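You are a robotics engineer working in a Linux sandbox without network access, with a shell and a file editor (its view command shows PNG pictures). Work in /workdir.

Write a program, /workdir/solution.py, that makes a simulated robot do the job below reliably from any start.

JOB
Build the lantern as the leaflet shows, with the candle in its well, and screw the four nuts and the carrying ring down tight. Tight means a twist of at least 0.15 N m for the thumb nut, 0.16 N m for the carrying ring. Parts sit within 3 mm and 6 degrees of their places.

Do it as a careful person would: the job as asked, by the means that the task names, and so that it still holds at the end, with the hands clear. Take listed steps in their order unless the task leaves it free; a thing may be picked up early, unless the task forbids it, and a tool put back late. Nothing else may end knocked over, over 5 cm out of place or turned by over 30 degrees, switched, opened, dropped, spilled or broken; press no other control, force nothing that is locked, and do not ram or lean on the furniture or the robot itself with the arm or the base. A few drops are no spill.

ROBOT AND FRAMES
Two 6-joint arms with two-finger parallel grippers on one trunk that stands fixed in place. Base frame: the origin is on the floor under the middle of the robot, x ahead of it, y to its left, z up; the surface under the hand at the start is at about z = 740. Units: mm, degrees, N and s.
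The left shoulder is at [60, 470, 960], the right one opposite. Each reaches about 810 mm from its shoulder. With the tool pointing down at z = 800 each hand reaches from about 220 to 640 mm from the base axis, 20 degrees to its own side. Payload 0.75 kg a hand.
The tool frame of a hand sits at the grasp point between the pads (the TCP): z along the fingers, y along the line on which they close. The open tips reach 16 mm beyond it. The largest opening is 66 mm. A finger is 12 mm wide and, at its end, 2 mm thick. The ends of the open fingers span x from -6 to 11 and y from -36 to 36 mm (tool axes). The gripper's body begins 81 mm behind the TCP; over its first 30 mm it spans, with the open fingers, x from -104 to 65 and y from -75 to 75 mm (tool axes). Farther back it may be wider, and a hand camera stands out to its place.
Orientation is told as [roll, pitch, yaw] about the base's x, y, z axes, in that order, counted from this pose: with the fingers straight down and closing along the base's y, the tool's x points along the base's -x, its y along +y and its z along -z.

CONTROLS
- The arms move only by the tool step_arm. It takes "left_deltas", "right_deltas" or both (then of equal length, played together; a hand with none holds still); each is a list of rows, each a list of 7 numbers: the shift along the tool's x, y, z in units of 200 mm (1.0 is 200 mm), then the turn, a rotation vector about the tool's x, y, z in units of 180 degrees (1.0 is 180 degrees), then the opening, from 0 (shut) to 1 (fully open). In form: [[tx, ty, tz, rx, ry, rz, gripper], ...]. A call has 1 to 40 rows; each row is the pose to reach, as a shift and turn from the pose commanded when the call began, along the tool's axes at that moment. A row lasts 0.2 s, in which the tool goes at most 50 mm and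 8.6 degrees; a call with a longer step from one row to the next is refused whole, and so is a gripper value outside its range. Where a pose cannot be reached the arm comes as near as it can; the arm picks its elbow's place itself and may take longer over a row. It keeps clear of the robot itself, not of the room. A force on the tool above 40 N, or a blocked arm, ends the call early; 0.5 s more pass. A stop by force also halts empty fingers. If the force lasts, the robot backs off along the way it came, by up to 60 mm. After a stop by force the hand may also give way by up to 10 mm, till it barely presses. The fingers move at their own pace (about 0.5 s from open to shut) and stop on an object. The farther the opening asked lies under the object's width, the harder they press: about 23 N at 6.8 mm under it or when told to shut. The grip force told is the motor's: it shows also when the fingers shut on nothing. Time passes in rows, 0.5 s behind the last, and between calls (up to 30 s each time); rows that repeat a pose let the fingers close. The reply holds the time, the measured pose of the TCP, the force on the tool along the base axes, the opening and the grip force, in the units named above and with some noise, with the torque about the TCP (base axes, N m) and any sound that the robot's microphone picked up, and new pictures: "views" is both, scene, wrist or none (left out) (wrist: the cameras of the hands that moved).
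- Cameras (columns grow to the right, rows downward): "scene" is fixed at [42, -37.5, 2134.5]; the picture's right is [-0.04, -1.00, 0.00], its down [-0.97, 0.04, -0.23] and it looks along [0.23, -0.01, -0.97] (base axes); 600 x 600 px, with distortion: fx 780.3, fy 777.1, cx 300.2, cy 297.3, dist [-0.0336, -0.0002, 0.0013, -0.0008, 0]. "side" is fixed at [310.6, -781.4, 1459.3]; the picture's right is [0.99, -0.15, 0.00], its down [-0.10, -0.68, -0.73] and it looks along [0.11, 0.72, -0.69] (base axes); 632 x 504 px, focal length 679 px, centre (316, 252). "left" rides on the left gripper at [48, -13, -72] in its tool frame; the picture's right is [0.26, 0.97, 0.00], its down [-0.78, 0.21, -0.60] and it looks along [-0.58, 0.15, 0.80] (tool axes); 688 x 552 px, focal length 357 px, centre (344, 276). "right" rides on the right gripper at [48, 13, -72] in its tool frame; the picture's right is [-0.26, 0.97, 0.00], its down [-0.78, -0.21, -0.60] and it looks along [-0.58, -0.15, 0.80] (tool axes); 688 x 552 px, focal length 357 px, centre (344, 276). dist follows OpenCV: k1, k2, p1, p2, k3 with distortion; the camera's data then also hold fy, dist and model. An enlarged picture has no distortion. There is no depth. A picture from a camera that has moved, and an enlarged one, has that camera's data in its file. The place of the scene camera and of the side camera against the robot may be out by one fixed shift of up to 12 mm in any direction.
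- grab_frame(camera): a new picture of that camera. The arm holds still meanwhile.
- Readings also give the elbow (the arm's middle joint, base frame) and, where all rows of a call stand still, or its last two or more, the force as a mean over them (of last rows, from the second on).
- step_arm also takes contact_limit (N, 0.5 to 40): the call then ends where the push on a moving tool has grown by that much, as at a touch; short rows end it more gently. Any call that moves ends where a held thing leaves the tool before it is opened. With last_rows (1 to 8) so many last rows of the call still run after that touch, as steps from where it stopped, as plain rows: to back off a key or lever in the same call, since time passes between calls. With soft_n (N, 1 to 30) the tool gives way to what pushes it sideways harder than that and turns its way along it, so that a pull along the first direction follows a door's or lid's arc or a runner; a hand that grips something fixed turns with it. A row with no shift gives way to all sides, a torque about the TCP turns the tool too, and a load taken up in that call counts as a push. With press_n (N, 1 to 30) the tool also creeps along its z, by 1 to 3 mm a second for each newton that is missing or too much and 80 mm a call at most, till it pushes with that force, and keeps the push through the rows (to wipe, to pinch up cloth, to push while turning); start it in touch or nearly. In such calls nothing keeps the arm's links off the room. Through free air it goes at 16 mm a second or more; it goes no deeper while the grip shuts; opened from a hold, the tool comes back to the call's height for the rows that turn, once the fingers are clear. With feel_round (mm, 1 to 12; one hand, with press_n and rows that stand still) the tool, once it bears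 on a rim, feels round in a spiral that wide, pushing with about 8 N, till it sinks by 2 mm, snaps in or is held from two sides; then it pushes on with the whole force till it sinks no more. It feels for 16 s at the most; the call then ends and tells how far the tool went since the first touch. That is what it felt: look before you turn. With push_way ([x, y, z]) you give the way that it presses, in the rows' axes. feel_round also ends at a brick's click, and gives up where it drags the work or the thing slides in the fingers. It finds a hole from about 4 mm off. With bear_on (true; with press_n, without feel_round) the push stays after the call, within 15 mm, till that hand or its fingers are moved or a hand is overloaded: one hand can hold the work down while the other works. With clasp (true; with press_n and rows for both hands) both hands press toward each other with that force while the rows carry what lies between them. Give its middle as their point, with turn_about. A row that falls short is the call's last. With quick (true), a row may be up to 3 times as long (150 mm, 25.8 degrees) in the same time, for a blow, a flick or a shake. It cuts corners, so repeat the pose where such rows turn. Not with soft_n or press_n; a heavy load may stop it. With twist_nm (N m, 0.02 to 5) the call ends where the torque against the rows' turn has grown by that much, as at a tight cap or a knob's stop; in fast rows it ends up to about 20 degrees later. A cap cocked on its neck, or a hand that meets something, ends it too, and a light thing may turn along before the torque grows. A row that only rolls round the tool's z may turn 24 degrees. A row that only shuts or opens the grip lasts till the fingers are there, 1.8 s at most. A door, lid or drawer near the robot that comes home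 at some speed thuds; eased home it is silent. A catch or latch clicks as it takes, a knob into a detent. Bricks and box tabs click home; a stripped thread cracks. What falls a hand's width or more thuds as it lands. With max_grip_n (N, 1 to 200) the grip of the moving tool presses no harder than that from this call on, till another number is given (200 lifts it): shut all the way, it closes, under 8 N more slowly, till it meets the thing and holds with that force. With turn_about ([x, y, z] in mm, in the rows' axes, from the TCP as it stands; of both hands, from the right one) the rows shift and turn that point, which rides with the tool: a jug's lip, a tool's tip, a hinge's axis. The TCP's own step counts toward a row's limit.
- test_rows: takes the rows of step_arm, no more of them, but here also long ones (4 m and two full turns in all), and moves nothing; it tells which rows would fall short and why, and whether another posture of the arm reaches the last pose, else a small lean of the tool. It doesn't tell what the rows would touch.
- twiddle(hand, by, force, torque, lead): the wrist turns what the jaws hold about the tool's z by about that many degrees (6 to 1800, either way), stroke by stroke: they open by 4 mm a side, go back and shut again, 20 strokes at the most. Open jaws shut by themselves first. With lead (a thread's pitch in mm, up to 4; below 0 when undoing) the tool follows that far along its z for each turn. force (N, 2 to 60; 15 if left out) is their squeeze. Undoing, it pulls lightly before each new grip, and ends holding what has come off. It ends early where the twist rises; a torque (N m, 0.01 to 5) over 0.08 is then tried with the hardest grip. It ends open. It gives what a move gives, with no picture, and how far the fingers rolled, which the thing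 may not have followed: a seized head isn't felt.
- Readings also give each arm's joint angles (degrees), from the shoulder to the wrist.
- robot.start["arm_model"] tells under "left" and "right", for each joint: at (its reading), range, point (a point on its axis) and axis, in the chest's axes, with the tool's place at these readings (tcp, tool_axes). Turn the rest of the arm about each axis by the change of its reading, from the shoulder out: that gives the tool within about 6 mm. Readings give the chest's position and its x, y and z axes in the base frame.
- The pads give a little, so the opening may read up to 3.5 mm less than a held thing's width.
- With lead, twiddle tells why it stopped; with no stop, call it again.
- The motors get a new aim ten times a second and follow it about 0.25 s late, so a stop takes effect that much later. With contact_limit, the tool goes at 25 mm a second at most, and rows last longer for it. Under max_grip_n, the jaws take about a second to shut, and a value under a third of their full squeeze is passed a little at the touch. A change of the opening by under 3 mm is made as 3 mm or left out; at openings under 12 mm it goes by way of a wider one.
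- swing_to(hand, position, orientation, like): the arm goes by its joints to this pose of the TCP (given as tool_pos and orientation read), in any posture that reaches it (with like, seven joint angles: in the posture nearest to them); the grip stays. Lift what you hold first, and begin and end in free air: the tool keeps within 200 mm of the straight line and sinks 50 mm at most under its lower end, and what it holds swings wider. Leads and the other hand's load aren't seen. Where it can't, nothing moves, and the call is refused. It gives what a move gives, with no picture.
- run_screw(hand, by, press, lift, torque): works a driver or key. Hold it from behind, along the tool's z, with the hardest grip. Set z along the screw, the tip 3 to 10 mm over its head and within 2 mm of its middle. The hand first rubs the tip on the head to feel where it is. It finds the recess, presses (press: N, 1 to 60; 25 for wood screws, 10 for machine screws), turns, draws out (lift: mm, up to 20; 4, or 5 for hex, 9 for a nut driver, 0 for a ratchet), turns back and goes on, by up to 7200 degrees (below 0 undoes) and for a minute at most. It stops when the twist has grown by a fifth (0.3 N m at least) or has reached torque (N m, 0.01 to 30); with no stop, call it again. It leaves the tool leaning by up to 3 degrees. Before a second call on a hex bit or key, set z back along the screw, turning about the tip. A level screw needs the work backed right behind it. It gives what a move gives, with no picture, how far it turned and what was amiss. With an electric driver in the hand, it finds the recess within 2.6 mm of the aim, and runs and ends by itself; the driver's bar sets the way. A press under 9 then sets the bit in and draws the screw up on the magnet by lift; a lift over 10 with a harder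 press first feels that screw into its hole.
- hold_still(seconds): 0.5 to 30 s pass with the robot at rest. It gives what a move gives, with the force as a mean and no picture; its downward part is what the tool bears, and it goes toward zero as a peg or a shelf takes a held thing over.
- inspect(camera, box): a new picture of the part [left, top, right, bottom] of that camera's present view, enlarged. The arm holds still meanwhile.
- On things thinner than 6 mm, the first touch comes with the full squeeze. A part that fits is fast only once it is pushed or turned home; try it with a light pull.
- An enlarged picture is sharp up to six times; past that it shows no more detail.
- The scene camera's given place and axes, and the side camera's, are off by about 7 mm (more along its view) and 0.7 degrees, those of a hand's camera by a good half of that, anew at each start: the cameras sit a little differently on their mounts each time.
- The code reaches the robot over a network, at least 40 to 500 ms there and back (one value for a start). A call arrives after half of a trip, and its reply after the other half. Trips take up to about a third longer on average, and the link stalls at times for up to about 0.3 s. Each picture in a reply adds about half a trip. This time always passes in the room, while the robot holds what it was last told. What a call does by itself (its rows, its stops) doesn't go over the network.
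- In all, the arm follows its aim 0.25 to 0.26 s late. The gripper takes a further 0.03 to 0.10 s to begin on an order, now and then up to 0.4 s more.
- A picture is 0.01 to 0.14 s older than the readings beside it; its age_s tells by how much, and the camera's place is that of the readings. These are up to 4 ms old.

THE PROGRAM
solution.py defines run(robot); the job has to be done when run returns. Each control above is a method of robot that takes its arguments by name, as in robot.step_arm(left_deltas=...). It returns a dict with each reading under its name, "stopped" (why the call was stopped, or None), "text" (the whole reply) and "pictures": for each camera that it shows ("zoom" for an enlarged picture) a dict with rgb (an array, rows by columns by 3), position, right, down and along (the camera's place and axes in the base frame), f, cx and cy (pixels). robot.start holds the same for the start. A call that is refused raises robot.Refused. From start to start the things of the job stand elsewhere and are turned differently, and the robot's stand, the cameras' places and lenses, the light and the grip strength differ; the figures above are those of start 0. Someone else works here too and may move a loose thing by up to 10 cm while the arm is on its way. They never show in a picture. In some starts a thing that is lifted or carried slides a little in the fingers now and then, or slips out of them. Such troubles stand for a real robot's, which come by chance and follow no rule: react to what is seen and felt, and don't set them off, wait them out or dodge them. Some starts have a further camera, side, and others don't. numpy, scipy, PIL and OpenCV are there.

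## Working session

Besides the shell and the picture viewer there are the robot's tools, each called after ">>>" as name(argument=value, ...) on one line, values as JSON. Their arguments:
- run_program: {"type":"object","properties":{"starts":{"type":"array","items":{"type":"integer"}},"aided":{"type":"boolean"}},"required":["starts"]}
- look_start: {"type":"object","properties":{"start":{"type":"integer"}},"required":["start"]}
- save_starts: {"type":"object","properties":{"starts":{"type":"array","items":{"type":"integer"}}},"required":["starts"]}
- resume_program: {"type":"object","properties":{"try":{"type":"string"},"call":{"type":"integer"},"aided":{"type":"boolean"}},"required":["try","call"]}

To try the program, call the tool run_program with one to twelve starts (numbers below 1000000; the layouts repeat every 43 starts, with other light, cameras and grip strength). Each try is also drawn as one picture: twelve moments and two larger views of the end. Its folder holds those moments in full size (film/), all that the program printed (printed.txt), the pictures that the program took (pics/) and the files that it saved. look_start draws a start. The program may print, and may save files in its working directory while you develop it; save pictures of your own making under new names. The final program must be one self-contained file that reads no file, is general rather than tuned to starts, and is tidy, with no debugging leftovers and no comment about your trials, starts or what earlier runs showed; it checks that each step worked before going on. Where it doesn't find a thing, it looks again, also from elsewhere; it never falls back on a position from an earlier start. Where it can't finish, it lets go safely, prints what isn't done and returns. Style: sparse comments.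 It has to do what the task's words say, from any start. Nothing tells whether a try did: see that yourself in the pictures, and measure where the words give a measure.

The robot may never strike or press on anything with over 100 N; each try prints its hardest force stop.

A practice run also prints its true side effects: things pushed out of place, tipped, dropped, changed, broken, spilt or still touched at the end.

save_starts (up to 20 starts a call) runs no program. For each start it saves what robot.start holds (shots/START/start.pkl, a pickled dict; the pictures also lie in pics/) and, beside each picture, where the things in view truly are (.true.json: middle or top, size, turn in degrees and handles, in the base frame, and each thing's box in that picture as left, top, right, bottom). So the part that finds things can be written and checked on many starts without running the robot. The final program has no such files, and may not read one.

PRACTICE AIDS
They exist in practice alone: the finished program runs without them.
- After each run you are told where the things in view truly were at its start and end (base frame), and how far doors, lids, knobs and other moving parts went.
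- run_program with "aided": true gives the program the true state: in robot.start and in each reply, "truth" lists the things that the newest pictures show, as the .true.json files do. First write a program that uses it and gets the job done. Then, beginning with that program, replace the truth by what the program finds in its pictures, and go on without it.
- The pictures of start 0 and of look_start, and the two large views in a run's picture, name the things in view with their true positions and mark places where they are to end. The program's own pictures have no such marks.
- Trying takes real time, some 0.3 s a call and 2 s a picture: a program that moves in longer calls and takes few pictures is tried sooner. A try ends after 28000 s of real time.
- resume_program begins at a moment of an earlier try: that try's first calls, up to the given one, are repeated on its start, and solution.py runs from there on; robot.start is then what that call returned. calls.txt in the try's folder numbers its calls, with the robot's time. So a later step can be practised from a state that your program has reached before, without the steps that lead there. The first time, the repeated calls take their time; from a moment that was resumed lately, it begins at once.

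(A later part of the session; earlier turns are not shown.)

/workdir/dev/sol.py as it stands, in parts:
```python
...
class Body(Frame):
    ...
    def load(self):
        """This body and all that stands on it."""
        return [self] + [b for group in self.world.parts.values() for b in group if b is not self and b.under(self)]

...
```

```bash
cd /workdir; cat dev/src/80_job*
```

```text
# ---------------------------------------------------------------- the lantern

TIGHT = 0.2


def centred(body, rest):
    return shifted(rest, -apply(rest, body.shape.middle) * (1, 1, 0))


class Job(Hands):
    def __init__(self, robot):
        super().__init__(robot)
        self.seats = self.world.seats
        self.site, self.surveyed, self.sited = None, False, False

    def survey(self):
        parts = [body for kind in BIG + SMALL for body in self.world.parts[kind]]
        self.park(*self.arms)
        sights = [self.sight(name) for name in self.cameras]
        for sight in sights:
            self.discover(sight, parts[:4])
        self.search(parts[:4])
        any(sight.find_leaflet() for sight in sights)
        for sight in sights:
            self.discover(sight, parts)
        self.front = sights[0].table_front()
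        for post in self.world.parts["post"]:
            self.read_grooves(post, sights[0].close_up([post]), sights[0].camera)
        for arm in self.arms:
            self.calibrate(arm)
        self.search(parts)
        self.map_table()
        self.surveyed = True

    def site_costs(self, sites):
        """How awkward it is to screw at each of these poses of the base, and how near other things are."""
        world = self.world
        small = [body for kind in SMALL for body in world.parts[kind]]
        relief = Relief(world, [self.base] + small)
        foot = Solid(box((-72, -72, 0), (72, 72, 1))).skin(24) @ sites[:, :3, :3].transpose(0, 2, 1) + sites[:, None, :3, 3]
        costs = sum(weight * (relief.height(foot, margin).max(1) > TABLE + 1)
                    for margin, weight in ((10, 1000), (26, 3), (44, 1)))
        spare = foot[..., 0].min(1) - self.front
        costs = costs + np.maximum(20 - spare, 0) / 10 + 1000 * (spare < 0) * (norm(sites[:, :3, 3] - self.base.p) > 1)
        for body in small:
            inside = abs(np.einsum("nji,nj->ni", sites[:, :3, :3], body.middle - sites[:, :3, 3])[:, :2]).max(1)
            costs = costs + 1.5 * (inside < 100 + body.shape.solids[0].radius)
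        for point in [(50 * a, 50 * b, 185) for a, b in CORNERS] + [(0, 0, 255)]:
            at = sites[:, :3, :3] @ point + sites[:, :3, 3]
            costs = costs + np.min([arm.strain(upright(arm, at)) for arm in self.arms], 0)
        return costs

    def choose_site(self):
        """Where the lantern is best built."""
        here = self.base.T
        places = grid((240, here[1, 3] - 140), (480, here[1, 3] + 140), 10).reshape(-1, 3)
        sites = np.array([here] + [flat(*p, yaw) for p in places for yaw in range(0, 90, 15)])
        costs = self.site_costs(sites) + norm(sites[:, :3, 3] - here[:3, 3]) / 120 - 5 * (np.arange(len(sites)) == 0)
        picked = [k for k in np.argsort(costs)[:600:4] if costs[k] < 500]
        sites, costs = sites[picked], costs[picked]
        for kind in ("post", "pane", "roof"):
            targets = [T for site in sites for T, _ in self.seat_targets(kind, site)]
            bodies = self.world.parts[kind]
            table = np.array([least_costs(self.arms, body, targets, self.seats[kind][0].entry + 12) for body in bodies])
            table = table.reshape(len(bodies), len(sites), len(bodies), -1).min(3).transpose(1, 0, 2)
            costs = costs + [0.7 * t[linear_sum_assignment(t)].sum() for t in table]
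        best, least = here, np.inf
        for k in np.argsort(costs)[:15]:
            if costs[k] < least:
                carry = plan_carry(self.arms, self.base, sites[k], self.cleared(sites[k]))[0] if picked[k] else 5
                if costs[k] + 0.3 * (carry - 5) < least:
                    best, least = sites[k], costs[k] + 0.3 * (carry - 5)
        return best

    def in_the_way(self, site):
        """The small parts that lie on the site, or too near it to be taken later."""
        found = []
        for body in (b for kind in SMALL for b in self.world.parts[kind]):
            gap = abs(apply(inv(site) @ body.T, body.shape.points)[:, :2]).max(1).min() - 72
            if gap < 14 or (gap < 90 and not self.can_take(body, body.T, site)):
                found.append(body)
        return found

    def cleared(self, site):
        small = [b for kind in SMALL for b in self.world.parts[kind]]
        return Relief(self.world, [self.base] + [b for b in small if abs(apply(inv(site), b.middle)[:2]).max() < 100])

    def seat_targets(self, kind, site=None):
        """The poses that a part of this kind may be brought to, with the lantern at site, and their seats."""
        found = []
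        for seat in self.seats[kind]:
            local = seat.local if seat.parent is self.base else self.seats["roof"][0].local @ seat.local
            if seat.body is None:
                found += [(T, seat) for T in seat.targets(seat.T if site is None else site @ local)]
        return found

    def can_take(self, body, T, site=None):
        """The best move of a body from T to its seat: now, or once the lantern stands at site."""
        targets = [T for T, _ in self.seat_targets(body.kind, site)]
        before = Relief(self.world, [body] + [self.base] * (site is not None), site)
        after = before if site is None else Relief(self.world, self.world.bodies)
        return plan_move(self.arms, body, T, targets[::1 + len(targets) // 30], self.seats[body.kind][0].entry + 12, before, after, True)

    def make_room(self):
        self.search([body for kind in BIG + SMALL for body in self.world.parts[kind]])
        self.site = self.choose_site()
        for body in self.in_the_way(self.site):
            self.ferry(body)
        if norm(self.site[:3, 3] - self.base.p) > 3:
            self.move_base()
        self.site, self.sited = None, True

    def free_places(self, body, rest, relief):
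        """Where on the table there is room for a body in the pose rest, the handiest places first."""
        size = int(norm(apply(rest, body.shape.points)[:, :2]).max())
        places = self.places[relief.height(self.places, size + 18) < TABLE + 1]
        strain = np.min([arm.strain(upright(arm, places + 20 * Z)) for arm in self.arms], 0).clip(0, 9)
        hemmed = sum(relief.height(places, size + margin) > TABLE + 30 for margin in (36, 60, 90))
        picked = []
        for place in places[np.argsort(norm(places - body.p) / 150 + strain + hemmed)]:
            if len(picked) < 30 and all(norm(place - other) > 40 for other in picked):
                picked.append(place)
        return picked

    def stopovers(self, body):
        """Free slots, or else free places on the table: for each, the poses that the body may take there."""
        for slot in self.world.slots.get(body.kind, []):
            if slot.empty:
                yield slot, slot.targets()
        if body.kind not in self.world.slots:
            ways = [rest for rest, _ in ways_to_rest(body.kind)][:1 + (body.kind == "ring")]
            rests = [centred(body, rest @ flat(0, 0, 0, roll)) for rest in ways for roll in (0, 180)[:len(ways)]]
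            for place in self.free_places(body, rests[0], Relief(self.world, [body], self.site)):
                yield None, [flat(*place, yaw) @ rest for rest in rests for yaw in range(0, 360, 30)]

    def ferry(self, body, limit=np.inf):
        """Sets a part down where it is easier than limit to bring it to its seat. Tells whether it did."""
        before, after, options = Relief(self.world, [body]), Relief(self.world, [body], self.site), []
        for slot, targets in self.stopovers(body):
            if body.kind == "ring":
                targets = [T for T in targets if T[2, :3] @ body.T[2, :3] > 0.5]
                targets = [T for T in targets if self.can_take(body, T, self.site)]
            move = targets and plan_move(self.arms, body, body.T, targets, 30, before, after)
            onward = move and self.can_take(body, move.target, self.site)
            if onward:
                options.append((0.5 * move.cost + onward.cost, onward.cost, move, slot))
            if len(options) >= 4:
                break
        options = [option for option in options if option[1] < limit]
        if not options and limit == np.inf:
            raise Trouble(f"the {body.kind} cannot be brought to its place")
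        if options:
            _, _, move, slot = min(options, key=lambda option: option[0])
            self.reach_for(move, body)
            self.close_on(move, body)
            self.stow(move.arm, body, slot, move.target)
        return bool(options)

    def stow(self, arm, body, slot, target):
        if slot:
            self.insert(arm, body, slot, target)
        else:
            self.lift(arm, body)
            self.set_down(arm, body, target)

    def move_base(self):
        """Carries the base to the site with both hands."""
        base, grasps = self.base, GRASPS["base"]
        _, way, holds = plan_carry(self.arms, base, self.site, Relief(self.world, [base]))
        if way is None:
            raise Trouble("the base cannot be carried")
        for arm, G in zip(self.arms, holds):
            arm.opening = grasps.opening
            self.approach(arm, base, shifted(base.T @ G, 45 * Z), alone=arm is self.arms[0])
        way[0], way[1] = base.T, shifted(base.T, (way[1][2, 3] - TABLE) * Z)
        goals = [base.T @ G for G in holds]
        play({arm: arm.line(T, 12) for arm, T in zip(self.arms, goals)})
        for arm, T in zip(self.arms, goals):
            arm.settle(T, PAD, 1.2, 3)
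        for arm in self.arms:
            arm.shut(grasps.width)
            self.check_hold(arm, base)
        way = [between(A, B, t) for A, B in zip(way, way[1:]) for t in np.linspace(0, 1, 2 + int(norm(B[:3, 3] - A[:3, 3]) / 8))[1:]]
        stopped = play({arm: [arm.solve(T @ G) for T in way + way[-1:]] for arm, G in zip(self.arms, holds)}, free=False)
        base.rest(level(between(*(arm.T @ inv(G) for arm, G in zip(self.arms, holds)), 0.5), ways_to_rest("base")), 4, 2)
        for arm in self.arms:
            arm.play([arm.q], free=False)
            arm.grip(grasps.opening)
        play({arm: arm.line(shifted(arm.T, 45 * Z), 12) for arm in self.arms})
        if not self.sees(self.arms[0], base) or stopped:
            raise Trouble("the base did not arrive")

    def choose(self, kind):
        """The next part of a kind, its seat and the way there, if there is one."""
        loose = [b for b in self.world.parts[kind] if b.seat is None]
        self.search(loose)
        loose.sort(key=lambda b: norm(b.p - shoulder(self.nearest_arm(b.p).hand)))
        seats = [seat for seat in self.seats[kind] if seat.body is None]
        rise = seats[0].entry + 12
        table = np.array([[least_costs(self.arms, body, seat.targets(), rise).min() for seat in seats] for body in loose])
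        pairs = [(body, seat) for body in loose for seat in seats if norm((body.p - seat.T[:3, 3])[:2]) < 15]
        pairs += [(body, seats[k]) for body, k in zip(loose, linear_sum_assignment(table)[1])]
        for body, seat in pairs + [(body, seat) for body in loose for seat in seats]:
            relief = Relief(self.world, [body])
            move = plan_move(self.arms, body, body.T, seat.targets(), rise, relief, relief, True)
            if move:
                return body, seat, move
        return loose[0], None, None

    def install(self, kind):
        body, seat, move = self.choose(kind)
        if move is None:
            return self.ferry(body)
        if move.cost > 13 and not seat.guides(body) and self.ferry(body, move.cost - 5):
            return
        self.reach_for(move, body)
        if not seat.takes(body):
            self.close_on(move, body)
            self.insert(move.arm, body, seat, move.target)
        body.attach(seat.parent)
        self.world.assume(body, seat.nearest(body), (0.5, 0.5, 20 if seat.thread else 0.05, 0.2, 0.2, 2))
        body.seat = seat
        if kind == "pane":
            self.review_posts(self.eyes(move.arm, body)[0])

    def review_posts(self, arm):
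        """Notes the posts that the hand's last picture shows lifted onto the rims of their sockets."""
        for seat in self.seats["post"]:
            post = seat.body
            if post and self.world.prefer(arm.view, arm.camera, post, [shifted(seat.local, 5 * Z)], 5):
                post.seat = None
                post.loosen((1, 1, 1, 0.5, 0.5, 5))

    def insert(self, arm, body, seat, target):
        """Brings a held body into a seat or slot, lets go and checks that it stays."""
        guided = seat.guides(body)
        if not guided:
            self.lift(arm, body)
            self.travel(arm, shifted(target, (seat.T[2, 3] + seat.entry + 12 - target[2, 3]) * Z) @ inv(body.local))
            self.check_hold(arm, body)
        if body.kind in ("pane", "ring"):
            self.stand_by(arm, apply(seat.T, (seat.entry + 10) * Z), seat.T[:3, 1] if body.kind == "pane" else None)
        if not self.watch(arm, body, seat, 2) and not guided:
            self.peek(arm, body, seat)
        if not guided:
            self.check_room(arm, body, seat)
            self.enter(arm, body, seat)
        if not seat.thread:
            self.lower(arm, body, seat)
        self.let_go(arm, body, arm.width + 10)
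        body.attach(seat.parent)
        body.loosen((0.7, 0.7, 1.5, 0.7, 0.7, 1))
        seat.holder.nudge(1, 0.7)
        self.confirm(arm, body)
        if not seat.takes(body):
            raise Trouble(f"the {body.kind} does not sit in its place")

    def watch(self, arm, body, seat, slack=1):
        """Measures a held body against what it goes into. Tells whether that showed."""
        self.check_hold(arm, body)
        seat.holder.nudge(1.0, 0.7)
        body.slacken(slack)
        first, *others = self.eyes(arm, body)
        seen = self.look(first, seat.parent, body)
        if body not in seen:
            raise Trouble(f"the {body.kind} was not seen in the hand")
        seen += [b for eye in others for b in self.look(eye, seat.parent, body, wary=False)]
        return seat.holder in seen or seat.parent in seen

    def check_room(self, arm, body, seat):
        """A body that has slipped in the fingers may leave the hand no way to bring it home."""
        T = self.over(body, seat, seat.entry * seat.thread)
        if Relief(self.world).room(apply(T, hand_points(arm.gap)), 0) < -4 or abs(arm.solve(T) - arm.q).max() > 50:
            raise Trouble(f"the {body.kind} has slipped in the fingers")

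    def peek(self, arm, body, seat):
        """Steps back to see past a held body."""
        here, holder = arm.T, seat.holder
        back = -unit(arm.camera.T[:3, 2] * (1, 1, 0))
        for far in (90, 150):
            self.travel(arm, arm.pose_at(raised(arm, shifted(here, far * back), here[2, 3] + 5)))
            holder.nudge(far / 30, far / 50)
            if holder in self.look(arm):
                return self.travel(arm, self.over(body, seat, seat.entry + 12))
        raise Trouble(f"the {holder.kind} was not seen")

    @staticmethod
    def over(body, seat, height):
        """The tool's pose with the held body so high above its seat."""
        return shifted(seat.nearest(body), height * Z) @ inv(body.local)

    def enter(self, arm, body, seat):
        """Sways a held body on the rod, grooves or well until it sinks in."""
        twist_by, ease = 2.0 * (body.kind in ("pane", "roof")), 0
        for attempt in range(14):
            foot = body.local[:3, 3]
            arm.settle(self.over(body, seat, seat.entry + 5), foot, 1.3, 3)
            T = self.over(body, seat, seat.entry + ease)
            arm.sway(T, foot, (0.5, 3.5), (2, min(5 + attempt, 9)), (0, twist_by), lead_in=arm.line(T, 2))
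            ease += np.clip((arm.force[2] - 4.5) / 3, -1, 1.5)
            for _ in range(3):
                bearing = arm.force[2] > 4.5
                self.watch(arm, body, seat)
                if seat.guides(body) and seat.sunk(body) > seat.bite:
                    return
                if bearing or seat.sunk(body) > seat.bite:
                    break
                T = self.over(body, seat, seat.entry - seat.sunk(body) - 2)
                arm.sway(T, foot, (1, 3), (1.5, 3), (0, twist_by / 2), 6, arm.line(T, 2))
            for _ in range(3):
                if seat.miss(body)[2] < seat.entry + 7:
                    arm.move(shifted(arm.T, (seat.entry + 14 - seat.miss(body)[2]) * Z), step=6)
            self.watch(arm, body, seat)
        raise Trouble(f"the {body.kind} did not go in")

    def lower(self, arm, body, seat):
        """Slides a held body down its guide and works it home."""
        for attempt in range(14 if body.kind == "post" else 7):
            height, middle = seat.miss(body)[2], apply(body.local, body.shape.middle)
            T = self.over(body, seat, max(height - 3, 0) if body.kind == "post" else 0)
            if height > 16:
                arm.move(self.over(body, seat, 8), step=12, free=False, contact_limit=14)
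            elif body.kind != "post" or height < 3.3:
                arm.sway(self.over(body, seat, 0), middle, (1, 3), (0, 1.5), rows=4, lead_in=arm.line(T, 3))
            elif attempt % 2 or attempt == 0:
                arm.sway(self.over(body, seat, 5), middle, (0, 2.5), (1, 3), (2.5, 1), 18, arm.line(T, 3))
            else:
                arm.grip(arm.width + 4)
                arm.sway(arm.T, middle, (0, 0), (5, 5))
                arm.move(T)
                arm.grip(0)
                body.loosen((0.5, 0.5, 3, 1, 1, 1))
            self.watch(arm, body, seat)
            if seat.miss(body)[2] < 1.5:
                return
            if norm(seat.miss(body)[:2]) > 8:
                break
        raise Trouble(f"the {body.kind} did not go home")

    @staticmethod
    def stroke_start(arm, seat, height=0.0, ahead=1.0):
        """The tool's pose with the wrist wound back over a nut or the ring, whose axis lies ahead of the tool's."""
        body, way = seat.body, SIDE[arm.hand]
        at = apply(seat.T, (0, 0, max(seat.miss(body)[2], 0) + height + (4.5 if body.kind == "ring" else 6.5)))
        q = arm.solve(upright(arm, at) @ arm.wrist.local @ arm.tool.local)
        q[5] = -158 * way
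        if body.kind == "ring":
            askew = wrap(yaw_of(arm.pose_at(q) @ pose(R=TOOL_DOWN)) - yaw_of(body.T) - 68, 180) + 68
            q[5] += way * np.clip(askew, 0, 136)
        return arm.pose_at(q) @ pose(-ahead * X)

    def screw(self, seat):
        """Turns a nut or the ring down stroke by stroke, and then tightens it slowly."""
        body, ring = seat.body, seat.kind == "ring"
        arm = min(self.arms, key=lambda arm: arm.strain(upright(arm, body.p + 20 * Z)))
        width, opening, span, clear = (24, 50, 180, 55) if ring else (20.5, 31, 316, 26)
        arm.opening, snug, firm = opening, False, 0
        self.approach(arm, body, self.stroke_start(arm, seat, clear))
        arm.move(self.stroke_start(arm, seat, 4), step=12)
        for _ in range(24):
            arm.settle(self.stroke_start(arm, seat, ahead=3 if snug else 1), PAD, 1.2, 4)
            arm.shut(width)
            self.check_hold(arm, body)
            start = arm.q[5]
            arm.bear(8 if snug else 5)
            twisted = self.tighten(arm) if snug else 0
            snug = twisted > 0.1 if snug else bool(arm.roll(span, 12, twist_nm=0.15))
            firm += twisted > TIGHT
            by = abs(arm.q[5] - start)
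            body.local = body.local @ flat(0, 0, -by / 360, -by)
            body.loosen((0.2, 0.2, 0.5, 0.3, 0.3, 4 + 6 * snug))
            arm.bear(0)
            arm.grip(opening)
            if firm < 2:
                arm.roll(-by, 23.5)
            self.base.nudge(1.5, 1 + 3 * snug)
            if body not in self.look(arm, self.base, body):
                self.confirm(arm, body)
            if firm >= 2:
                seat.tight = seat.holds(body)
                break
        arm.rise(clear + 20)
        if not seat.tight:
            raise Trouble(f"the {body.kind} did not come tight")

    @staticmethod
    def tighten(arm):
        """Turns on in small steps until the twist is ample or the pads slip. Returns the most twist held."""
        most = 0.0
        for _ in range(14):
            arm.roll(3, 1.5)
            if arm.torque > 0.14:
                most = max(most, arm.twist_felt())
            if most > TIGHT + 0.04 or not arm.gripping:
                break
        return most

    def put_back(self, arm, body):
        """Sets a held body down wherever that is easiest."""
        relief = Relief(self.world)
        options = [(slot, T) for slot, targets in self.stopovers(body) for T in targets]
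        tools = np.array([T for _, T in options]).reshape(-1, 4, 4) @ inv(body.local)
        costs = arm.strain(tools) + arm.strain(shifted(tools, 40 * Z)) + norm(tools[:, :3, 3] - arm.tool.p) / 200
        for k in np.argsort(costs)[:np.isfinite(costs).sum()]:
            if np.isfinite(relief.crowding(tools[k], arm.width + 14)):
                return self.stow(arm, body, *options[k])
        raise Trouble(f"there is no place to set the {body.kind} down")

    def free_hands(self):
        """Leaves a held part on its guide or at a free place, and raises the hands."""
        for arm in self.arms:
            body = arm.held
            seats = self.seats[body.kind] + self.world.slots.get(body.kind, []) if body else []
            seat = next((seat for seat in seats if seat.guides(body)), None)
            if body and not arm.gripping:
                body.forget()
            elif seat:
                self.let_go(arm, body, arm.width + 10)
                body.attach(seat.parent)
                body.loosen((1, 1, 8, 2, 2, 2))
                self.confirm(arm, body)
            elif body:
                self.put_back(arm, body)
            if arm.opening == 0:
                arm.play([arm.q], free=False)
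                arm.grip(min(arm.gap + 12, MAX_GAP))
                arm.rise(50)

    def recover(self):
        self.free_hands()
        self.park(*self.arms)
        if self.base.found:
            self.base.nudge(3, 2)
            sight = self.sight("scene")
            if not sight.confirms(self.base, 0.5):
                sight.track(self.base)

    def unfinished(self):
        return [seat for seats in self.seats.values() for seat in seats if not seat.done]

    def advance(self):
        kind = self.unfinished()[0].kind
        started = [seat for seat in self.unfinished() if seat.body is not None]
        if not self.surveyed:
            self.survey()
        elif not self.sited:
            self.make_room()
        elif started:
            self.screw(started[0])
        else:
            self.install(kind)

    def build(self):
        step, setbacks = self.advance, 0
        for _ in range(100):
            if setbacks > 15 or not self.unfinished():
                break
            try:
                step()
                step = self.advance
            except (Trouble, self.robot.Refused) as trouble:
                print(trouble)
                setbacks += 1
                step = self.advance if isinstance(trouble, Moved) else self.recover
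        self.withdraw()

    def withdraw(self):
        for _ in range(3):
            try:
                self.free_hands()
                self.park(*self.arms)
                break
            except (Trouble, self.robot.Refused) as trouble:
                print(trouble)
        left = [f"a {seat.kind} is not {'tight' if seat.body else 'in its place'}" for seat in self.unfinished()]
        print("Not done: " + "; ".join(left) if left else "The lantern is built.")


def run(robot):
    Job(robot).build()
```

```bash
cd /workdir; cat dev/hj.py; cat dev/h.py; cat dev/lg; cat dev/mv; cat dev/build.sh; cat /tmp/ed.py; ls runs | tail -20; df -h /workdir | tail -1
```

```text
# dev harness for the Job: logging, overlays, checkpoints
from h import *
import functools,os,traceback,glob
class D: robot=None; job=None; fits=[]; truth=None; n0=0; save=True; depth=0; plans=False
def L(*a): D.robot.note('  '*D.depth+' '.join(str(x) for x in a))
_m=World.measure
def measure(s,view,camera,bodies,*a,**k):
    f=_m(s,view,camera,bodies,*a,**k); f.body=bodies[0]; f.n=len(bodies); D.fits.append(f); return f
World.measure=measure
def fs(f): return f"{f.body.kind}{'+' if f.n>1 else ''}:{f.share:.2f}/{f.count}{'' if f.good else '!'}{f'(s{f.surprise:.0f})' if f.surprise>14 else ''}"
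def jpg(view,fits,name):
    overlay(view,fits,name+'.jpg')
def true_of(b):
    c=[t for k,T,t in true_poses(D.robot.truth or []) if k==b.kind]
    if not c: return ''
    t=min(c,key=lambda t:norm(np.array(t['centre'])-b.middle)); return f"true {t['centre']} z{t['foot_top_z'][0]} y{t['yaw']:.0f} t{t['tilt']}"
_look=Hands.look
def look_(s,arm,*w,**k):
    D.fits=[]; r=_look(s,arm,*w,**k); jpg(arm.view,D.fits,f'v{D.robot.n:04d}')
    o=f"LOOK {arm.hand[0]} v{D.robot.n} {' '.join(fs(f) for f in D.fits if (f.count>12 and not(f.good and f.body.kind in('rack','board'))) or f.body in w)}"
    for b in w[-1:]:
        seats=[x for x in s.seats.get(b.kind,[]) if x.parent.found]
        x=min(seats,key=lambda x:norm(x.T[:2,3]-b.p[:2])) if seats else None
        o+=f" | miss {np.round(x.miss(b),1).tolist()}" if x and norm(x.T[:2,3]-b.p[:2])<25 else f" | at {np.round(b.middle,1).tolist()} y{yaw_of(b.T):.0f}"
        o+=' '+true_of(b)
    if len(w)>1 and w[0].kind=='base': o+=' B'+true_of(w[0])[5:].replace('z740.0 ','')
    L(o); return r
Hands.look=look_
_disc=Sight.discover
def disc(s,body,*a,**k):
    D.fits=[]; r=_disc(s,body,*a,**k); L('DISCOVER',body.kind,r,np.round(body.middle).tolist(),*map(fs,D.fits)); return r
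Sight.discover=disc
def traced(cls,name):
    f=getattr(cls,name)
    @functools.wraps(f)
    def g(s,*a,**k):
        L('>',name,*[x if isinstance(x,str) else getattr(x,'kind',None) or getattr(x,'hand',None) or '' for x in a]); D.depth+=1
        try: return f(s,*a,**k)
        except Trouble as e:
            if not getattr(e,'told',0): e.told=1; L('TROUBLE',e); print(f'#{D.robot.n} t{D.robot.t:.0f} trouble in {name}: {e}')
            raise
        finally: D.depth-=1
    setattr(cls,name,g)
for n in 'survey calibrate install peek make_room enter lower screw ferry stand_by move_base recover put_back set_down free_hands search'.split():
    for c in(Hands,Job):
        if n in c.__dict__: traced(c,n)
_pm=sol.plan_move
def pm(arms,body,T,*a,**k):
    t=time.time(); m=_pm(arms,body,T,*a,**k)
    if D.robot and m and D.plans: L(f'PLAN {body.kind} {m.arm.hand} cost {m.cost:.1f} tilt {180-lean_of(T@m.taken):.0f}/{180-lean_of(m.target@m.held):.0f} spot {np.round(apply(m.held,PAD)).tolist()} to {np.round(m.target[:3,3]).tolist()} {time.time()-t:.1f}s')
    return m
sol.plan_move=pm
_fetch=Hands.reach_for
def fetch_(s,m,body):
    L(f'PLAN {body.kind} {m.arm.hand} cost {m.cost:.1f} tilt {180-lean_of(body.T@m.taken):.0f}/{180-lean_of(m.target@m.held):.0f} camz {(m.target@m.held)[2,0]:.2f} w{m.width} spot {np.round(apply(m.held,PAD)).tolist()} to {np.round(m.target[:3,3]).tolist()}'); return _fetch(s,m,body)
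Hands.reach_for=fetch_
_tg=Job.tighten
def tg(arm):
    r=_tg(arm); L(f'TIGHTEN {r:.3f}'); D.tq.append(round(float(r),2)); return r
Job.tighten=staticmethod(tg); D.tq=[]
_rg=Hands.read_grooves
def rg(s,*a):
    r=_rg(s,*a)
    if r and s.surveyed: L('GROOVES changed')
    return r
Hands.read_grooves=rg
_adv=Job.advance
def adv(s):
    tag=s.unfinished()[0].kind if s.sited else 'prep'; _adv(s); checkpoint(s,tag)
    if D.stop and D.stop(s): raise KeyboardInterrupt
Job.advance=adv; D.stop=None
class Rec(Logged):
    truth=None; t=0
    def __getattr__(s,name):
        f=Logged.__getattr__(s,name)
        def call(**k):
            r=f(**k); s.truth=r.get('truth',s.truth); s.t=r.get('time_s',s.t); return r
        return call
def bind(job,robot):
    job.robot=robot
    for a in job.arms: a.robot=robot
def checkpoint(job,tag):
    r=job.robot; bind(job,None); v=[a.view for a in job.arms]
    for a in job.arms: a.view=None
    pickle.dump(job,open(f'ck{r.n}.pkl','wb')); bind(job,r)
    for a,x in zip(job.arms,v): a.view=x
    L(f'CHECKPOINT {r.n} t{r.t} {tag}')
def begin(robot,ck=None):
    D.robot=robot=Rec(robot)
    if ck:
        job=pickle.load(open(f'/workdir/runs/{ck[0]}/ck{ck[1]}.pkl','rb')); bind(job,robot); robot.n=ck[1]
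        for k,g in job.world.parts.items():
            for b in g: b.shape=SHAPES[k]
    else: job=Job(robot)
    D.job=job; return job
def cal(job):
    for a in job.arms: L('CAL',a.hand,a.joints.offsets,'wrist',untwist(a.wrist.local),'cam',untwist(inv(a.mount)@a.camera.local))
def scene_overlay(job,name='scene.jpg',cam='scene'):
    s=job.sight(cam); im=s.view.rgb[...,::-1].copy()
    for b in job.world.bodies: draw(im,s.view,s.camera,b)
    cv2.imwrite(name,im)

def finish(job,stop=None):
    D.stop=stop
    import builtins; sol.print=lambda *a,**k:(None if getattr(a[0],'told',0) else builtins.print(*a))
    try: job.build(); print('DONE' if not job.unfinished() else 'NOT DONE '+job.unfinished()[0].kind,f't{D.robot.t:.0f}',D.tq)
    except KeyboardInterrupt: print('stopped')
    except Exception as e: L(traceback.format_exc()); print(repr(e))
    cal(job); L('CPU',time.process_time())
def resync(job,robot,n):
    job.robot.n=n
    for a in job.arms: a.read(robot.start); a.aim=a.q.copy(); a.opening=min(a.gap,66)
# dev harness
import os
for k in('OMP_NUM_THREADS','OPENBLAS_NUM_THREADS','MKL_NUM_THREADS'): os.environ[k]='1'
import sys,pickle,json,time; sys.path.insert(0,'/workdir/dev')
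from sol import *
import sol
cv2.setNumThreads(1)
np.set_printoptions(precision=2,suppress=True,linewidth=170)
KIND={'lantern base':'base','grooved corner post':'post','lantern pane':'pane','flameless pillar candle':'candle','lantern roof':'roof','copper cowl':'cowl','thumb nut':'nut'}
def true_poses(truth):
    out=[]
    for t in truth:
        k=KIND.get(t['name'])
        if k: out.append((k,flat(*t['centre'][:2],t['foot_top_z'][0],t['yaw']),t))
    return out
def saved(s):
    st=pickle.load(open(f'/workdir/shots/{s}/start.pkl','rb')); truth={}
    for c in st['pictures']:
        for t in json.load(open(f'/workdir/shots/{s}/pics/000_{c}.true.json'))['things']: truth[t['name'],tuple(t['centre'])]=t
    tp=true_poses(truth.values()); c=np.mean([T[:3,3] for k,T,_ in tp if k=='pane'],0)
    return st,tp+[('rack',flat(c[0],c[1],740),0),('board',flat(c[0]+40,c[1]-365,740),0)]
def draw(im,view,cam,b,col=(0,255,0)):
    P=b.shape.outline(apply(inv(b.T),cam.p))[0]; P=apply(inv(cam.T)@b.T,P)
    for u in view.pixels(P[P[:,2]>10]):
        if abs(u).max()<3000: cv2.circle(im,(int(u[0]*8),int(u[1]*8)),5,col,-1,cv2.LINE_AA,3)
def down(p,yaw=0,tilt=0,toward=0):
    return pose(p,rot(tilt*np.cross(-Z,heading(toward)))@rot((0,0,yaw))@TOOL_DOWN)
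def aim_camera(arm,target,dist,toward,slope,v=-0.35):
    """tool pose whose camera sees target at picture height v, from the given direction"""
    ray=heading(toward)*np.cos(np.radians(slope))-Z*np.sin(np.radians(slope))
    best=None
    for roll in range(0,360,15):
        a=arm.camera.local[:3,:3]@unit([0,v,1]); k=np.cross(a,ray); R=rot(ray*roll)@rot(unit(k)*np.degrees(np.arccos(a@ray)))
        T=pose(target-ray*dist-R@arm.camera.local[:3,3],R); q=arm.solve(T)
        if (q<LOWEST).any() or (q>HIGHEST).any(): continue
        c=T[2,2]*100+abs(q[5])*.1
        if best is None or c<best[0]: best=c,T
N=[0]
def overlay(view,fits,name=None,scale=1):
    im=view.rgb[...,::-1].copy(); im=(255*(im/255.)**.75).astype(np.uint8)
    if scale!=1: im=cv2.resize(im,None,fx=scale,fy=scale,interpolation=cv2.INTER_CUBIC)
    for f in fits:
        for (u,v),h in zip(f.uv,f.hit): cv2.circle(im,(int(((u+.5)*scale-.5)*8),int(((v+.5)*scale-.5)*8)),6,((0,255,0) if f.good else (255,200,0)) if h else (0,0,255),-1,cv2.LINE_AA,3)
    cv2.imwrite(name or f'o{N[0]:03d}.png',im); N[0]+=1
def keep(world,arm,v,tag):
    pickle.dump(dict(rgb=v.rgb,f=v.f,c=v.c,cam=arm.camera.T,tool=arm.T,gap=arm.gap,hand=arm.hand,tag=tag,bodies=[(b.kind,b.T) for b in world.bodies]),open(f'k{N[0]:03d}.pkl','wb')); cv2.imwrite(f'k{N[0]:03d}.png',v.rgb[...,::-1]); N[0]+=1
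USUAL=('time_s','left_','right_','chest','left joints','right joints')
class Logged:
    h='right'
    def __init__(s,robot):
        s.r=robot; s.start=robot.start; s.Refused=robot.Refused; s.f=open('log.txt','w'); s.n=0; s.t0=time.time()
    def note(s,*a): print(*a,file=s.f,flush=True)
    def __getattr__(s,name):
        def call(**k):
            s.n+=1
            h=s.h='left' if 'left_deltas' in k or k.get('hand')=='left' else 'right' if 'right_deltas' in k else s.h
            rows=k.get(h+'_deltas'); o={a:b for a,b in k.items() if 'deltas' not in a}
            head=f"#{s.n} [{time.time()-s.t0:.0f}] {name.replace('step_arm',h[0].upper())} {o or ''}"
            if rows: head+=f" {len(rows)}r {np.round(np.array(rows[-1])*[200,200,200,180,180,180,66],1).tolist()}"
            try: r=getattr(s.r,name)(**k)
            except Exception as e: s.note(head,'REFUSED',e); raise
            if h+'_tool_pos' in r:
                head+=f" -> t{r['time_s']} {r[h+'_tool_pos']} {r[h+'_orientation']} F{r.get(h+'_mean force',r[h+'_contact_force'])} M{r[h+'_moment']} gap {r[h+'_finger_gap']} g{r[h+'_grip_force']}"
                ex=[l for l in r['text'].split('\n') if not l.startswith(USUAL)]
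                if ex: head+='\n      ! '+' | '.join(ex)
            if name not in('grab_frame','inspect'): s.note(head)
            return r
        return call
def spy(robot,p,w=40,cam='side',name=None):
    c=robot.start['pictures'][cam]; v=View(c); u=v.pixels(apply(inv(v.told),p)); u=np.clip(u,w+1,(v.w-w-1,v.h-w-1))
    r=robot.inspect(camera=cam,box=[int(u[0]-w),int(u[1]-w),int(u[0]+w),int(u[1]+w)])
    cv2.imwrite(name or f'o{N[0]:03d}.png',(255*(r['pictures']['zoom']['rgb'][...,::-1]/255.)**.75).astype(np.uint8)); N[0]+=1
    return r
def go(a,T,z=1030):
    up=lambda T:a.solve(pose([*T[:2,3],max(T[2,3],z)],T[:3,:3]))
    path=a.curve([up(a.T),up(T),a.solve(T)]); return a.play(path+path[-1:])
def err(a,b,target): return untwist(inv(target)@b.T)
def rows(l,g): return [[*map(float,np.array(x,float)/(200,200,200,180,180,180)),g/66] for x in l]
def spy0(robot,p,w=40,cam='side',st=0):
    c=pickle.load(open(f'/workdir/shots/{st}/start.pkl','rb'))['pictures'][cam]; v=View(c); u=v.pixels(apply(inv(v.told),p)); u=np.clip(u,w+1,(v.w-w-1,v.h-w-1))
    r=robot.inspect(camera=cam,box=[int(u[0]-w),int(u[1]-w),int(u[0]+w),int(u[1]+w)])
    cv2.imwrite(f'o{N[0]:03d}.png',(255*(r['pictures']['zoom']['rgb'][...,::-1]/255.)**.75).astype(np.uint8)); N[0]+=1
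    return r
#!/bin/bash
# lg RUN [from] [to] [-s]: log without step lines (or with, -s), between call numbers
awk -v a=${2:-0} -v b=${3:-99999} -v s=$4 '/^#[0-9]/{n=substr($1,2)+0; if(s&&n>=a&&n<=b){$2="";print}; next} n>=a&&n<=b{ sub(/^ +/,""); print (s?"":n" ") $0}' /workdir/runs/$1/log.txt | sed -E 's/, /,/g; s/\.0([],])/\1/g' | cut -c1-${W:-200}
#!/bin/bash
# mv RUN cols scale n... : montage of the first overlay at or after each call number
r=/workdir/runs/$1; c=$2; s=$3; shift 3; f=()
for n in "$@"; do for k in $(seq $n $((n+30))); do p=$(printf "$r/v%04d.jpg" $k); [ -f $p ] && { f+=($p); break; }; done; done
python3 /workdir/dev/mont.py /workdir/view/a.png $c $s "${f[@]}"
#!/bin/bash
cat /workdir/dev/src/*.py > /workdir/dev/sol.py

def sub(f,a,b):
    p=f'/workdir/dev/src/{f}.py'; s=open(p).read(); assert s.count(a)==1,(f,a,s.count(a)); open(p,'w').write(s.replace(a,b))
def cut(f,a,b,new):
    p=f'/workdir/dev/src/{f}.py'; s=open(p).read(); i=s.index(a); j=s.index(b,i) if b else len(s); open(p,'w').write(s[:i]+new+s[j:])
025_start21
025_start27
025_start3
025_start32
025_start4
025_start8
026_start0
026_start15
026_start21
026_start3
026_start32
026_start8
027_start0
027_start10
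027_start19
027_start28
027_start29
027_start32
027_start5
027_start6
/dev/vda        252G  3.8G   78G   5% /
```

```bash
cd /workdir; cat dev/tq.py; python3 dev/tq.py 027_start19 027_start32 2>&1 | cut -c1-220 | head -70; grep CHECKPOINT runs/027_start19/log.txt | tr '\n' ';'
```

```text
import sys,re
for run in sys.argv[1:]:
    print(run); seq=[]; on=False
    for l in open(f'/workdir/runs/{run}/log.txt'):
        m=re.search(r'F\[(.*?)\] M\[(.*?)\] gap ([\d.]+) g([\d.]+)',l)
        if m and re.search(r' 4r \[-?0.0, -?0.0, -?0.0, -?0.0, -?0.0, 3.0, 0.0\]',l): seq.append([float(m[2].split(',')[2]),[],float(m[1].split(',')[2]),float(m[3]),float(m[4])])
        elif m and 'hold_still' in l and seq: seq[-1][1].append(float(m[2].split(',')[2]))
        elif 'TIGHTEN' in l:
            print('  ',' '.join(f'{100*sum(h)/len(h):.0f}' if h else f'({100*t:.0f})' for t,h,*_ in seq),f'| Fz {seq[0][2]:.0f}>{seq[-1][2]:.0f} gap {seq[0][3]}>{seq[-1][3]} g{seq[0][4]:.0f}',end=''); seq=[]; on=True
        elif on and 'LOOK' in l:
            print('  ',re.findall(r'(?:nut|ring):',l)[-1:],re.findall(r'true \[.*?\] z\S+ (y\S+)',l),re.findall(r'B\[.*',l)); on=False
027_start19
   13 11 (12) (12) (11) (8) (2) (-1) (-3) (3) (8) (11) (11) 11 | Fz 11>5 gap 19.6>18.5 g21   ['nut:'] ['y-126'] ['B[324.0, -121.0, 819.0] y68 t0']
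   12 13 13 10 (10) (12) (6) (2) (2) (2) (0) (1) (14) 16 | Fz 10>8 gap 19.6>18.5 g21   ['nut:'] ['y-129'] ['B[323.0, -121.0, 819.0] y67 t0']
   16 15 14 12 12 (13) (10) (7) (7) (4) (3) (-2) (4) 13 | Fz 11>7 gap 19.2>18.5 g21   ['nut:'] ['y-131'] ['B[323.0, -121.0, 819.0] y67 t0']
   16 16 16 11 15 11 (12) (11) (7) (1) (6) (4) (4) (0) | Fz 9>5 gap 18.9>18.5 g21   ['nut:'] ['y-134'] ['B[322.0, -121.0, 819.0] y66 t0']
   20 19 16 14 12 13 (14) (13) (14) (10) (7) (5) (2) (3) | Fz 11>5 gap 18.9>19.2 g21   ['nut:'] ['y-137'] ['B[322.0, -121.0, 819.0] y66 t0']
   (9) 16 19 20 17 13 13 9 (13) (8) (10) (8) (6) (1) | Fz 11>8 gap 18.5>19.2 g21   ['nut:'] ['y-140'] ['B[321.0, -122.0, 819.0] y65 t0']
   (6) 11 18 18 17 16 16 15 (14) (11) (10) (8) (6) (2) | Fz 10>6 gap 18.9>19.6 g21   ['nut:'] ['y-143'] ['B[321.0, -122.0, 819.0] y65 t0']
   (-8) (6) 13 18 22 20 17 13 15 (14) (12) (13) (12) (7) | Fz 9>5 gap 18.9>19.9 g21   ['nut:'] ['y-145'] ['B[320.0, -123.0, 819.0] y64 t0']
   (7) (7) (6) (2) (5) (-5) (-5) (5) (14) 17 17 16 16 16 | Fz 9>5 gap 19.9>19.6 g21   ['nut:'] ['y32'] ['B[315.0, -126.0, 819.0] y67 t0']
   (11) (11) (10) (6) (3) (4) (-3) (-6) (-2) (10) 16 17 18 18 | Fz 10>8 gap 19.9>19.2 g21   ['nut:'] ['y30'] ['B[315.0, -127.0, 819.0] y67 t0']
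   (13) (12) (12) (7) (1) (6) (4) (-1) (-4) (5) (8) 18 21 19 | Fz 10>7 gap 19.9>18.9 g21   ['nut:'] ['y27'] ['B[315.0, -127.0, 819.0] y67 t0']
   13 (13) (12) (6) (4) (4) (7) (4) (3) (-3) (-1) (14) 18 22 | Fz 10>6 gap 19.6>18.9 g21   ['nut:'] ['y26'] ['B[314.0, -128.0, 819.0] y67 t0']
   (0) (1) (-3) (-4) (5) 13 17 20 19 17 17 17 15 15 | Fz 10>7 gap 19.9>19.9 g21   ['nut:'] ['y39'] ['B[308.0, -128.0, 819.0] y65 t0']
   (4) (7) (2) (5) (-2) (-4) (9) 12 18 20 18 17 16 17 | Fz 10>7 gap 19.9>19.9 g21   ['nut:'] ['y35'] ['B[307.0, -129.0, 819.0] y64 t0']
   (10) (4) (6) (3) (3) (0) (1) (3) (12) 19 21 20 19 18 | Fz 8>6 gap 19.9>19.6 g21   ['nut:'] ['y31'] ['B[306.0, -130.0, 819.0] y64 t0']
   (11) (13) (12) (6) (6) (5) (2) (-4) (-1) (7) 16 24 22 23 | Fz 12>8 gap 19.9>19.2 g21   ['nut:'] ['y29'] ['B[306.0, -130.0, 819.0] y63 t0']
   (8) (9) (5) (3) (4) (-1) (0) (0) (13) 15 15 16 16 16 | Fz 9>8 gap 19.9>19.2 g21   ['nut:'] ['y20'] ['B[306.0, -135.0, 819.0] y61 t0']
   (13) (9) (5) (9) (3) (1) (-2) (-5) (4) 10 17 22 15 16 | Fz 9>5 gap 19.9>19.2 g21   ['nut:'] ['y17'] ['B[306.0, -134.0, 819.0] y61 t0']
   (12) (12) (10) (6) (6) (4) (7) (0) (-3) (4) (11) 15 22 22 | Fz 9>5 gap 19.9>18.9 g21   ['nut:'] ['y14'] ['B[306.0, -135.0, 819.0] y61 t0']
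   17 16 14 13 19 16 18 18 11 (14) (10) (13) 19 27 | Fz 11>15 gap 22.4>21.3 g21   ['ring:'] [] ['B[306.0, -133.0, 819.0] y61 t0']
   26 | Fz 12>12 gap 21.7>21.7 g20   ['ring:'] [] ['B[306.0, -133.0, 819.0] y61 t0']
   28 | Fz 12>12 gap 21.7>21.7 g21   ['ring:'] [] ['B[306.0, -133.0, 819.0] y60 t0']
027_start32
   14 15 13 13 13 (13) (11) (7) (0) (-6) (1) (12) 19 22 | Fz 11>11 gap 19.8>18.4 g33   ['nut:'] ['y-151'] ['B[286.0, -20.0, 819.0] y94 t0']
   21 22 22 18 22 16 16 16 14 (13) (6) (2) (0) (0) | Fz 13>10 gap 19.1>18.6 g33   ['nut:'] ['y-159'] ['B[285.0, -21.0, 819.0] y94 t0']
   (2) (-7) (0) 12 16 20 22 23 27 | Fz 11>13 gap 19.1>18.9 g33   ['nut:'] ['y-174'] ['B[281.0, -24.0, 819.0] y95 t0']
   (11) (9) (4) (-1) (-2) (-3) (10) 20 22 27 | Fz 8>11 gap 19.8>18.6 g34   ['nut:'] ['y-177'] ['B[281.0, -24.0, 819.0] y95 t0']
   (11) 16 16 22 21 24 | Fz 16>11 gap 18.4>18.6 g33   ['nut:'] ['y-92'] ['B[282.0, -27.0, 819.0] y92 t0']
   (2) (-5) (-7) (3) 13 19 22 25 | Fz 10>11 gap 19.3>18.9 g33   ['nut:'] ['y-97'] ['B[281.0, -27.0, 819.0] y92 t0']
   14 13 11 (12) (9) (2) (-1) (-13) (-3) 11 18 19 24 27 | Fz 10>5 gap 19.8>18.6 g33   ['nut:'] ['y85'] ['B[285.0, -21.0, 819.0] y94 t0']
   23 24 20 20 18 13 12 12 (9) (10) (3) (1) (-7) (4) | Fz 10>6 gap 19.1>18.6 g33   ['nut:'] ['y79'] ['B[285.0, -20.0, 819.0] y94 t0']
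   25 | Fz 13>13 gap 21.4>21.4 g32   ['ring:'] [] ['B[282.0, -17.0, 819.0] y96 t0']
   24 | Fz 12>12 gap 21.4>21.4 g33   ['ring:'] [] ['B[282.0, -17.0, 819.0] y96 t0']
CHECKPOINT 37 t60.4 prep;CHECKPOINT 37 t60.4 prep;CHECKPOINT 63 t115.8 post;CHECKPOINT 103 t187.2 post;CHECKPOINT 135 t244.3 post;CHECKPOINT 163 t296.3 post;CHECKPOINT 178 t330.0 candle;CHECKPOINT 200 t372.2 candle;CHECKPOINT 361 t612.4 pane;CHECKPOINT 376 t640.0 post;CHECKPOINT 388 t658.6 post;CHECKPOINT 418 t708.5 pane;CHECKPOINT 455 t778.1 pane;CHECKPOINT 459 t794.2 post;CHECKPOINT 495 t858.5 pane;CHECKPOINT 518 t902.6 roof;CHECKPOINT 538 t933.8 cowl;CHECKPOINT 554 t962.2 nut;CHECKPOINT 986 t1560.4 nut;CHECKPOINT 1002 t1586.2 nut;CHECKPOINT 1216 t1906.7 nut;CHECKPOINT 1236 t1941.2 nut;CHECKPOINT 1492 t2314.9 nut;CHECKPOINT 1513 t2346.3 nut;CHECKPOINT 1695 t2631.3 nut;CHECKPOINT 1724 t2688.7 ring;CHECKPOINT 1761 t2756.8 ring;CHECKPOINT 1945 t3042.9 ring;CHECKPOINT 1982 t3088.2 ring;
```

```bash
cd /workdir; grep CHECKPOINT runs/027_start32/log.txt | tr '\n' ';'; echo; cat solution.py; python3 - <<'E'
import json
t=json.load(open('shots/0/pics/000_scene.true.json'))
for x in t['things'][:40]:
    if 'nut' in x['name'] or 'ring' in x['name']: print(x)
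print(t.keys())
E
```

```text
CHECKPOINT 39 t61.8 prep;CHECKPOINT 62 t112.4 prep;CHECKPOINT 100 t182.9 post;CHECKPOINT 140 t255.3 post;CHECKPOINT 182 t341.3 post;CHECKPOINT 219 t413.0 post;CHECKPOINT 246 t466.6 candle;CHECKPOINT 275 t515.7 pane;CHECKPOINT 303 t567.8 pane;CHECKPOINT 330 t620.6 pane;CHECKPOINT 361 t674.9 pane;CHECKPOINT 383 t715.7 roof;CHECKPOINT 402 t749.5 cowl;CHECKPOINT 426 t788.1 nut;CHECKPOINT 600 t1058.0 nut;CHECKPOINT 634 t1111.1 nut;CHECKPOINT 775 t1334.7 nut;CHECKPOINT 796 t1370.0 nut;CHECKPOINT 934 t1593.8 nut;CHECKPOINT 982 t1667.9 nut;CHECKPOINT 1162 t1952.3 nut;CHECKPOINT 1185 t2002.5 ring;CHECKPOINT 1314 t2239.5 ring;
import sys; sys.path.insert(0,'/workdir/dev')
from hj import *
def run(robot): finish(begin(robot))
{'name': 'thumb nut', 'centre': [316.0, -59.0, 746.0], 'size': [21.0, 21.0, 13.0], 'yaw': 127.0, 'tilt': 0, 'foot_top_z': [740.0, 753.0], 'box': [301, 319, 313, 332]}
{'name': 'thumb nut', 'centre': [268.0, -346.0, 746.0], 'size': [21.0, 21.0, 13.0], 'yaw': -88.0, 'tilt': 0, 'foot_top_z': [740.0, 753.0], 'box': [461, 338, 474, 351]}
{'name': 'thumb nut', 'centre': [237.0, 107.0, 746.0], 'size': [21.0, 21.0, 13.0], 'yaw': 133.0, 'tilt': 0, 'foot_top_z': [740.0, 753.0], 'box': [210, 367, 223, 379]}
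{'name': 'thumb nut', 'centre': [270.0, -98.0, 746.0], 'size': [21.0, 21.0, 13.0], 'yaw': 33.0, 'tilt': 0, 'foot_top_z': [740.0, 753.0], 'box': [325, 344, 336, 356]}
dict_keys(['time_s', 'things'])
```

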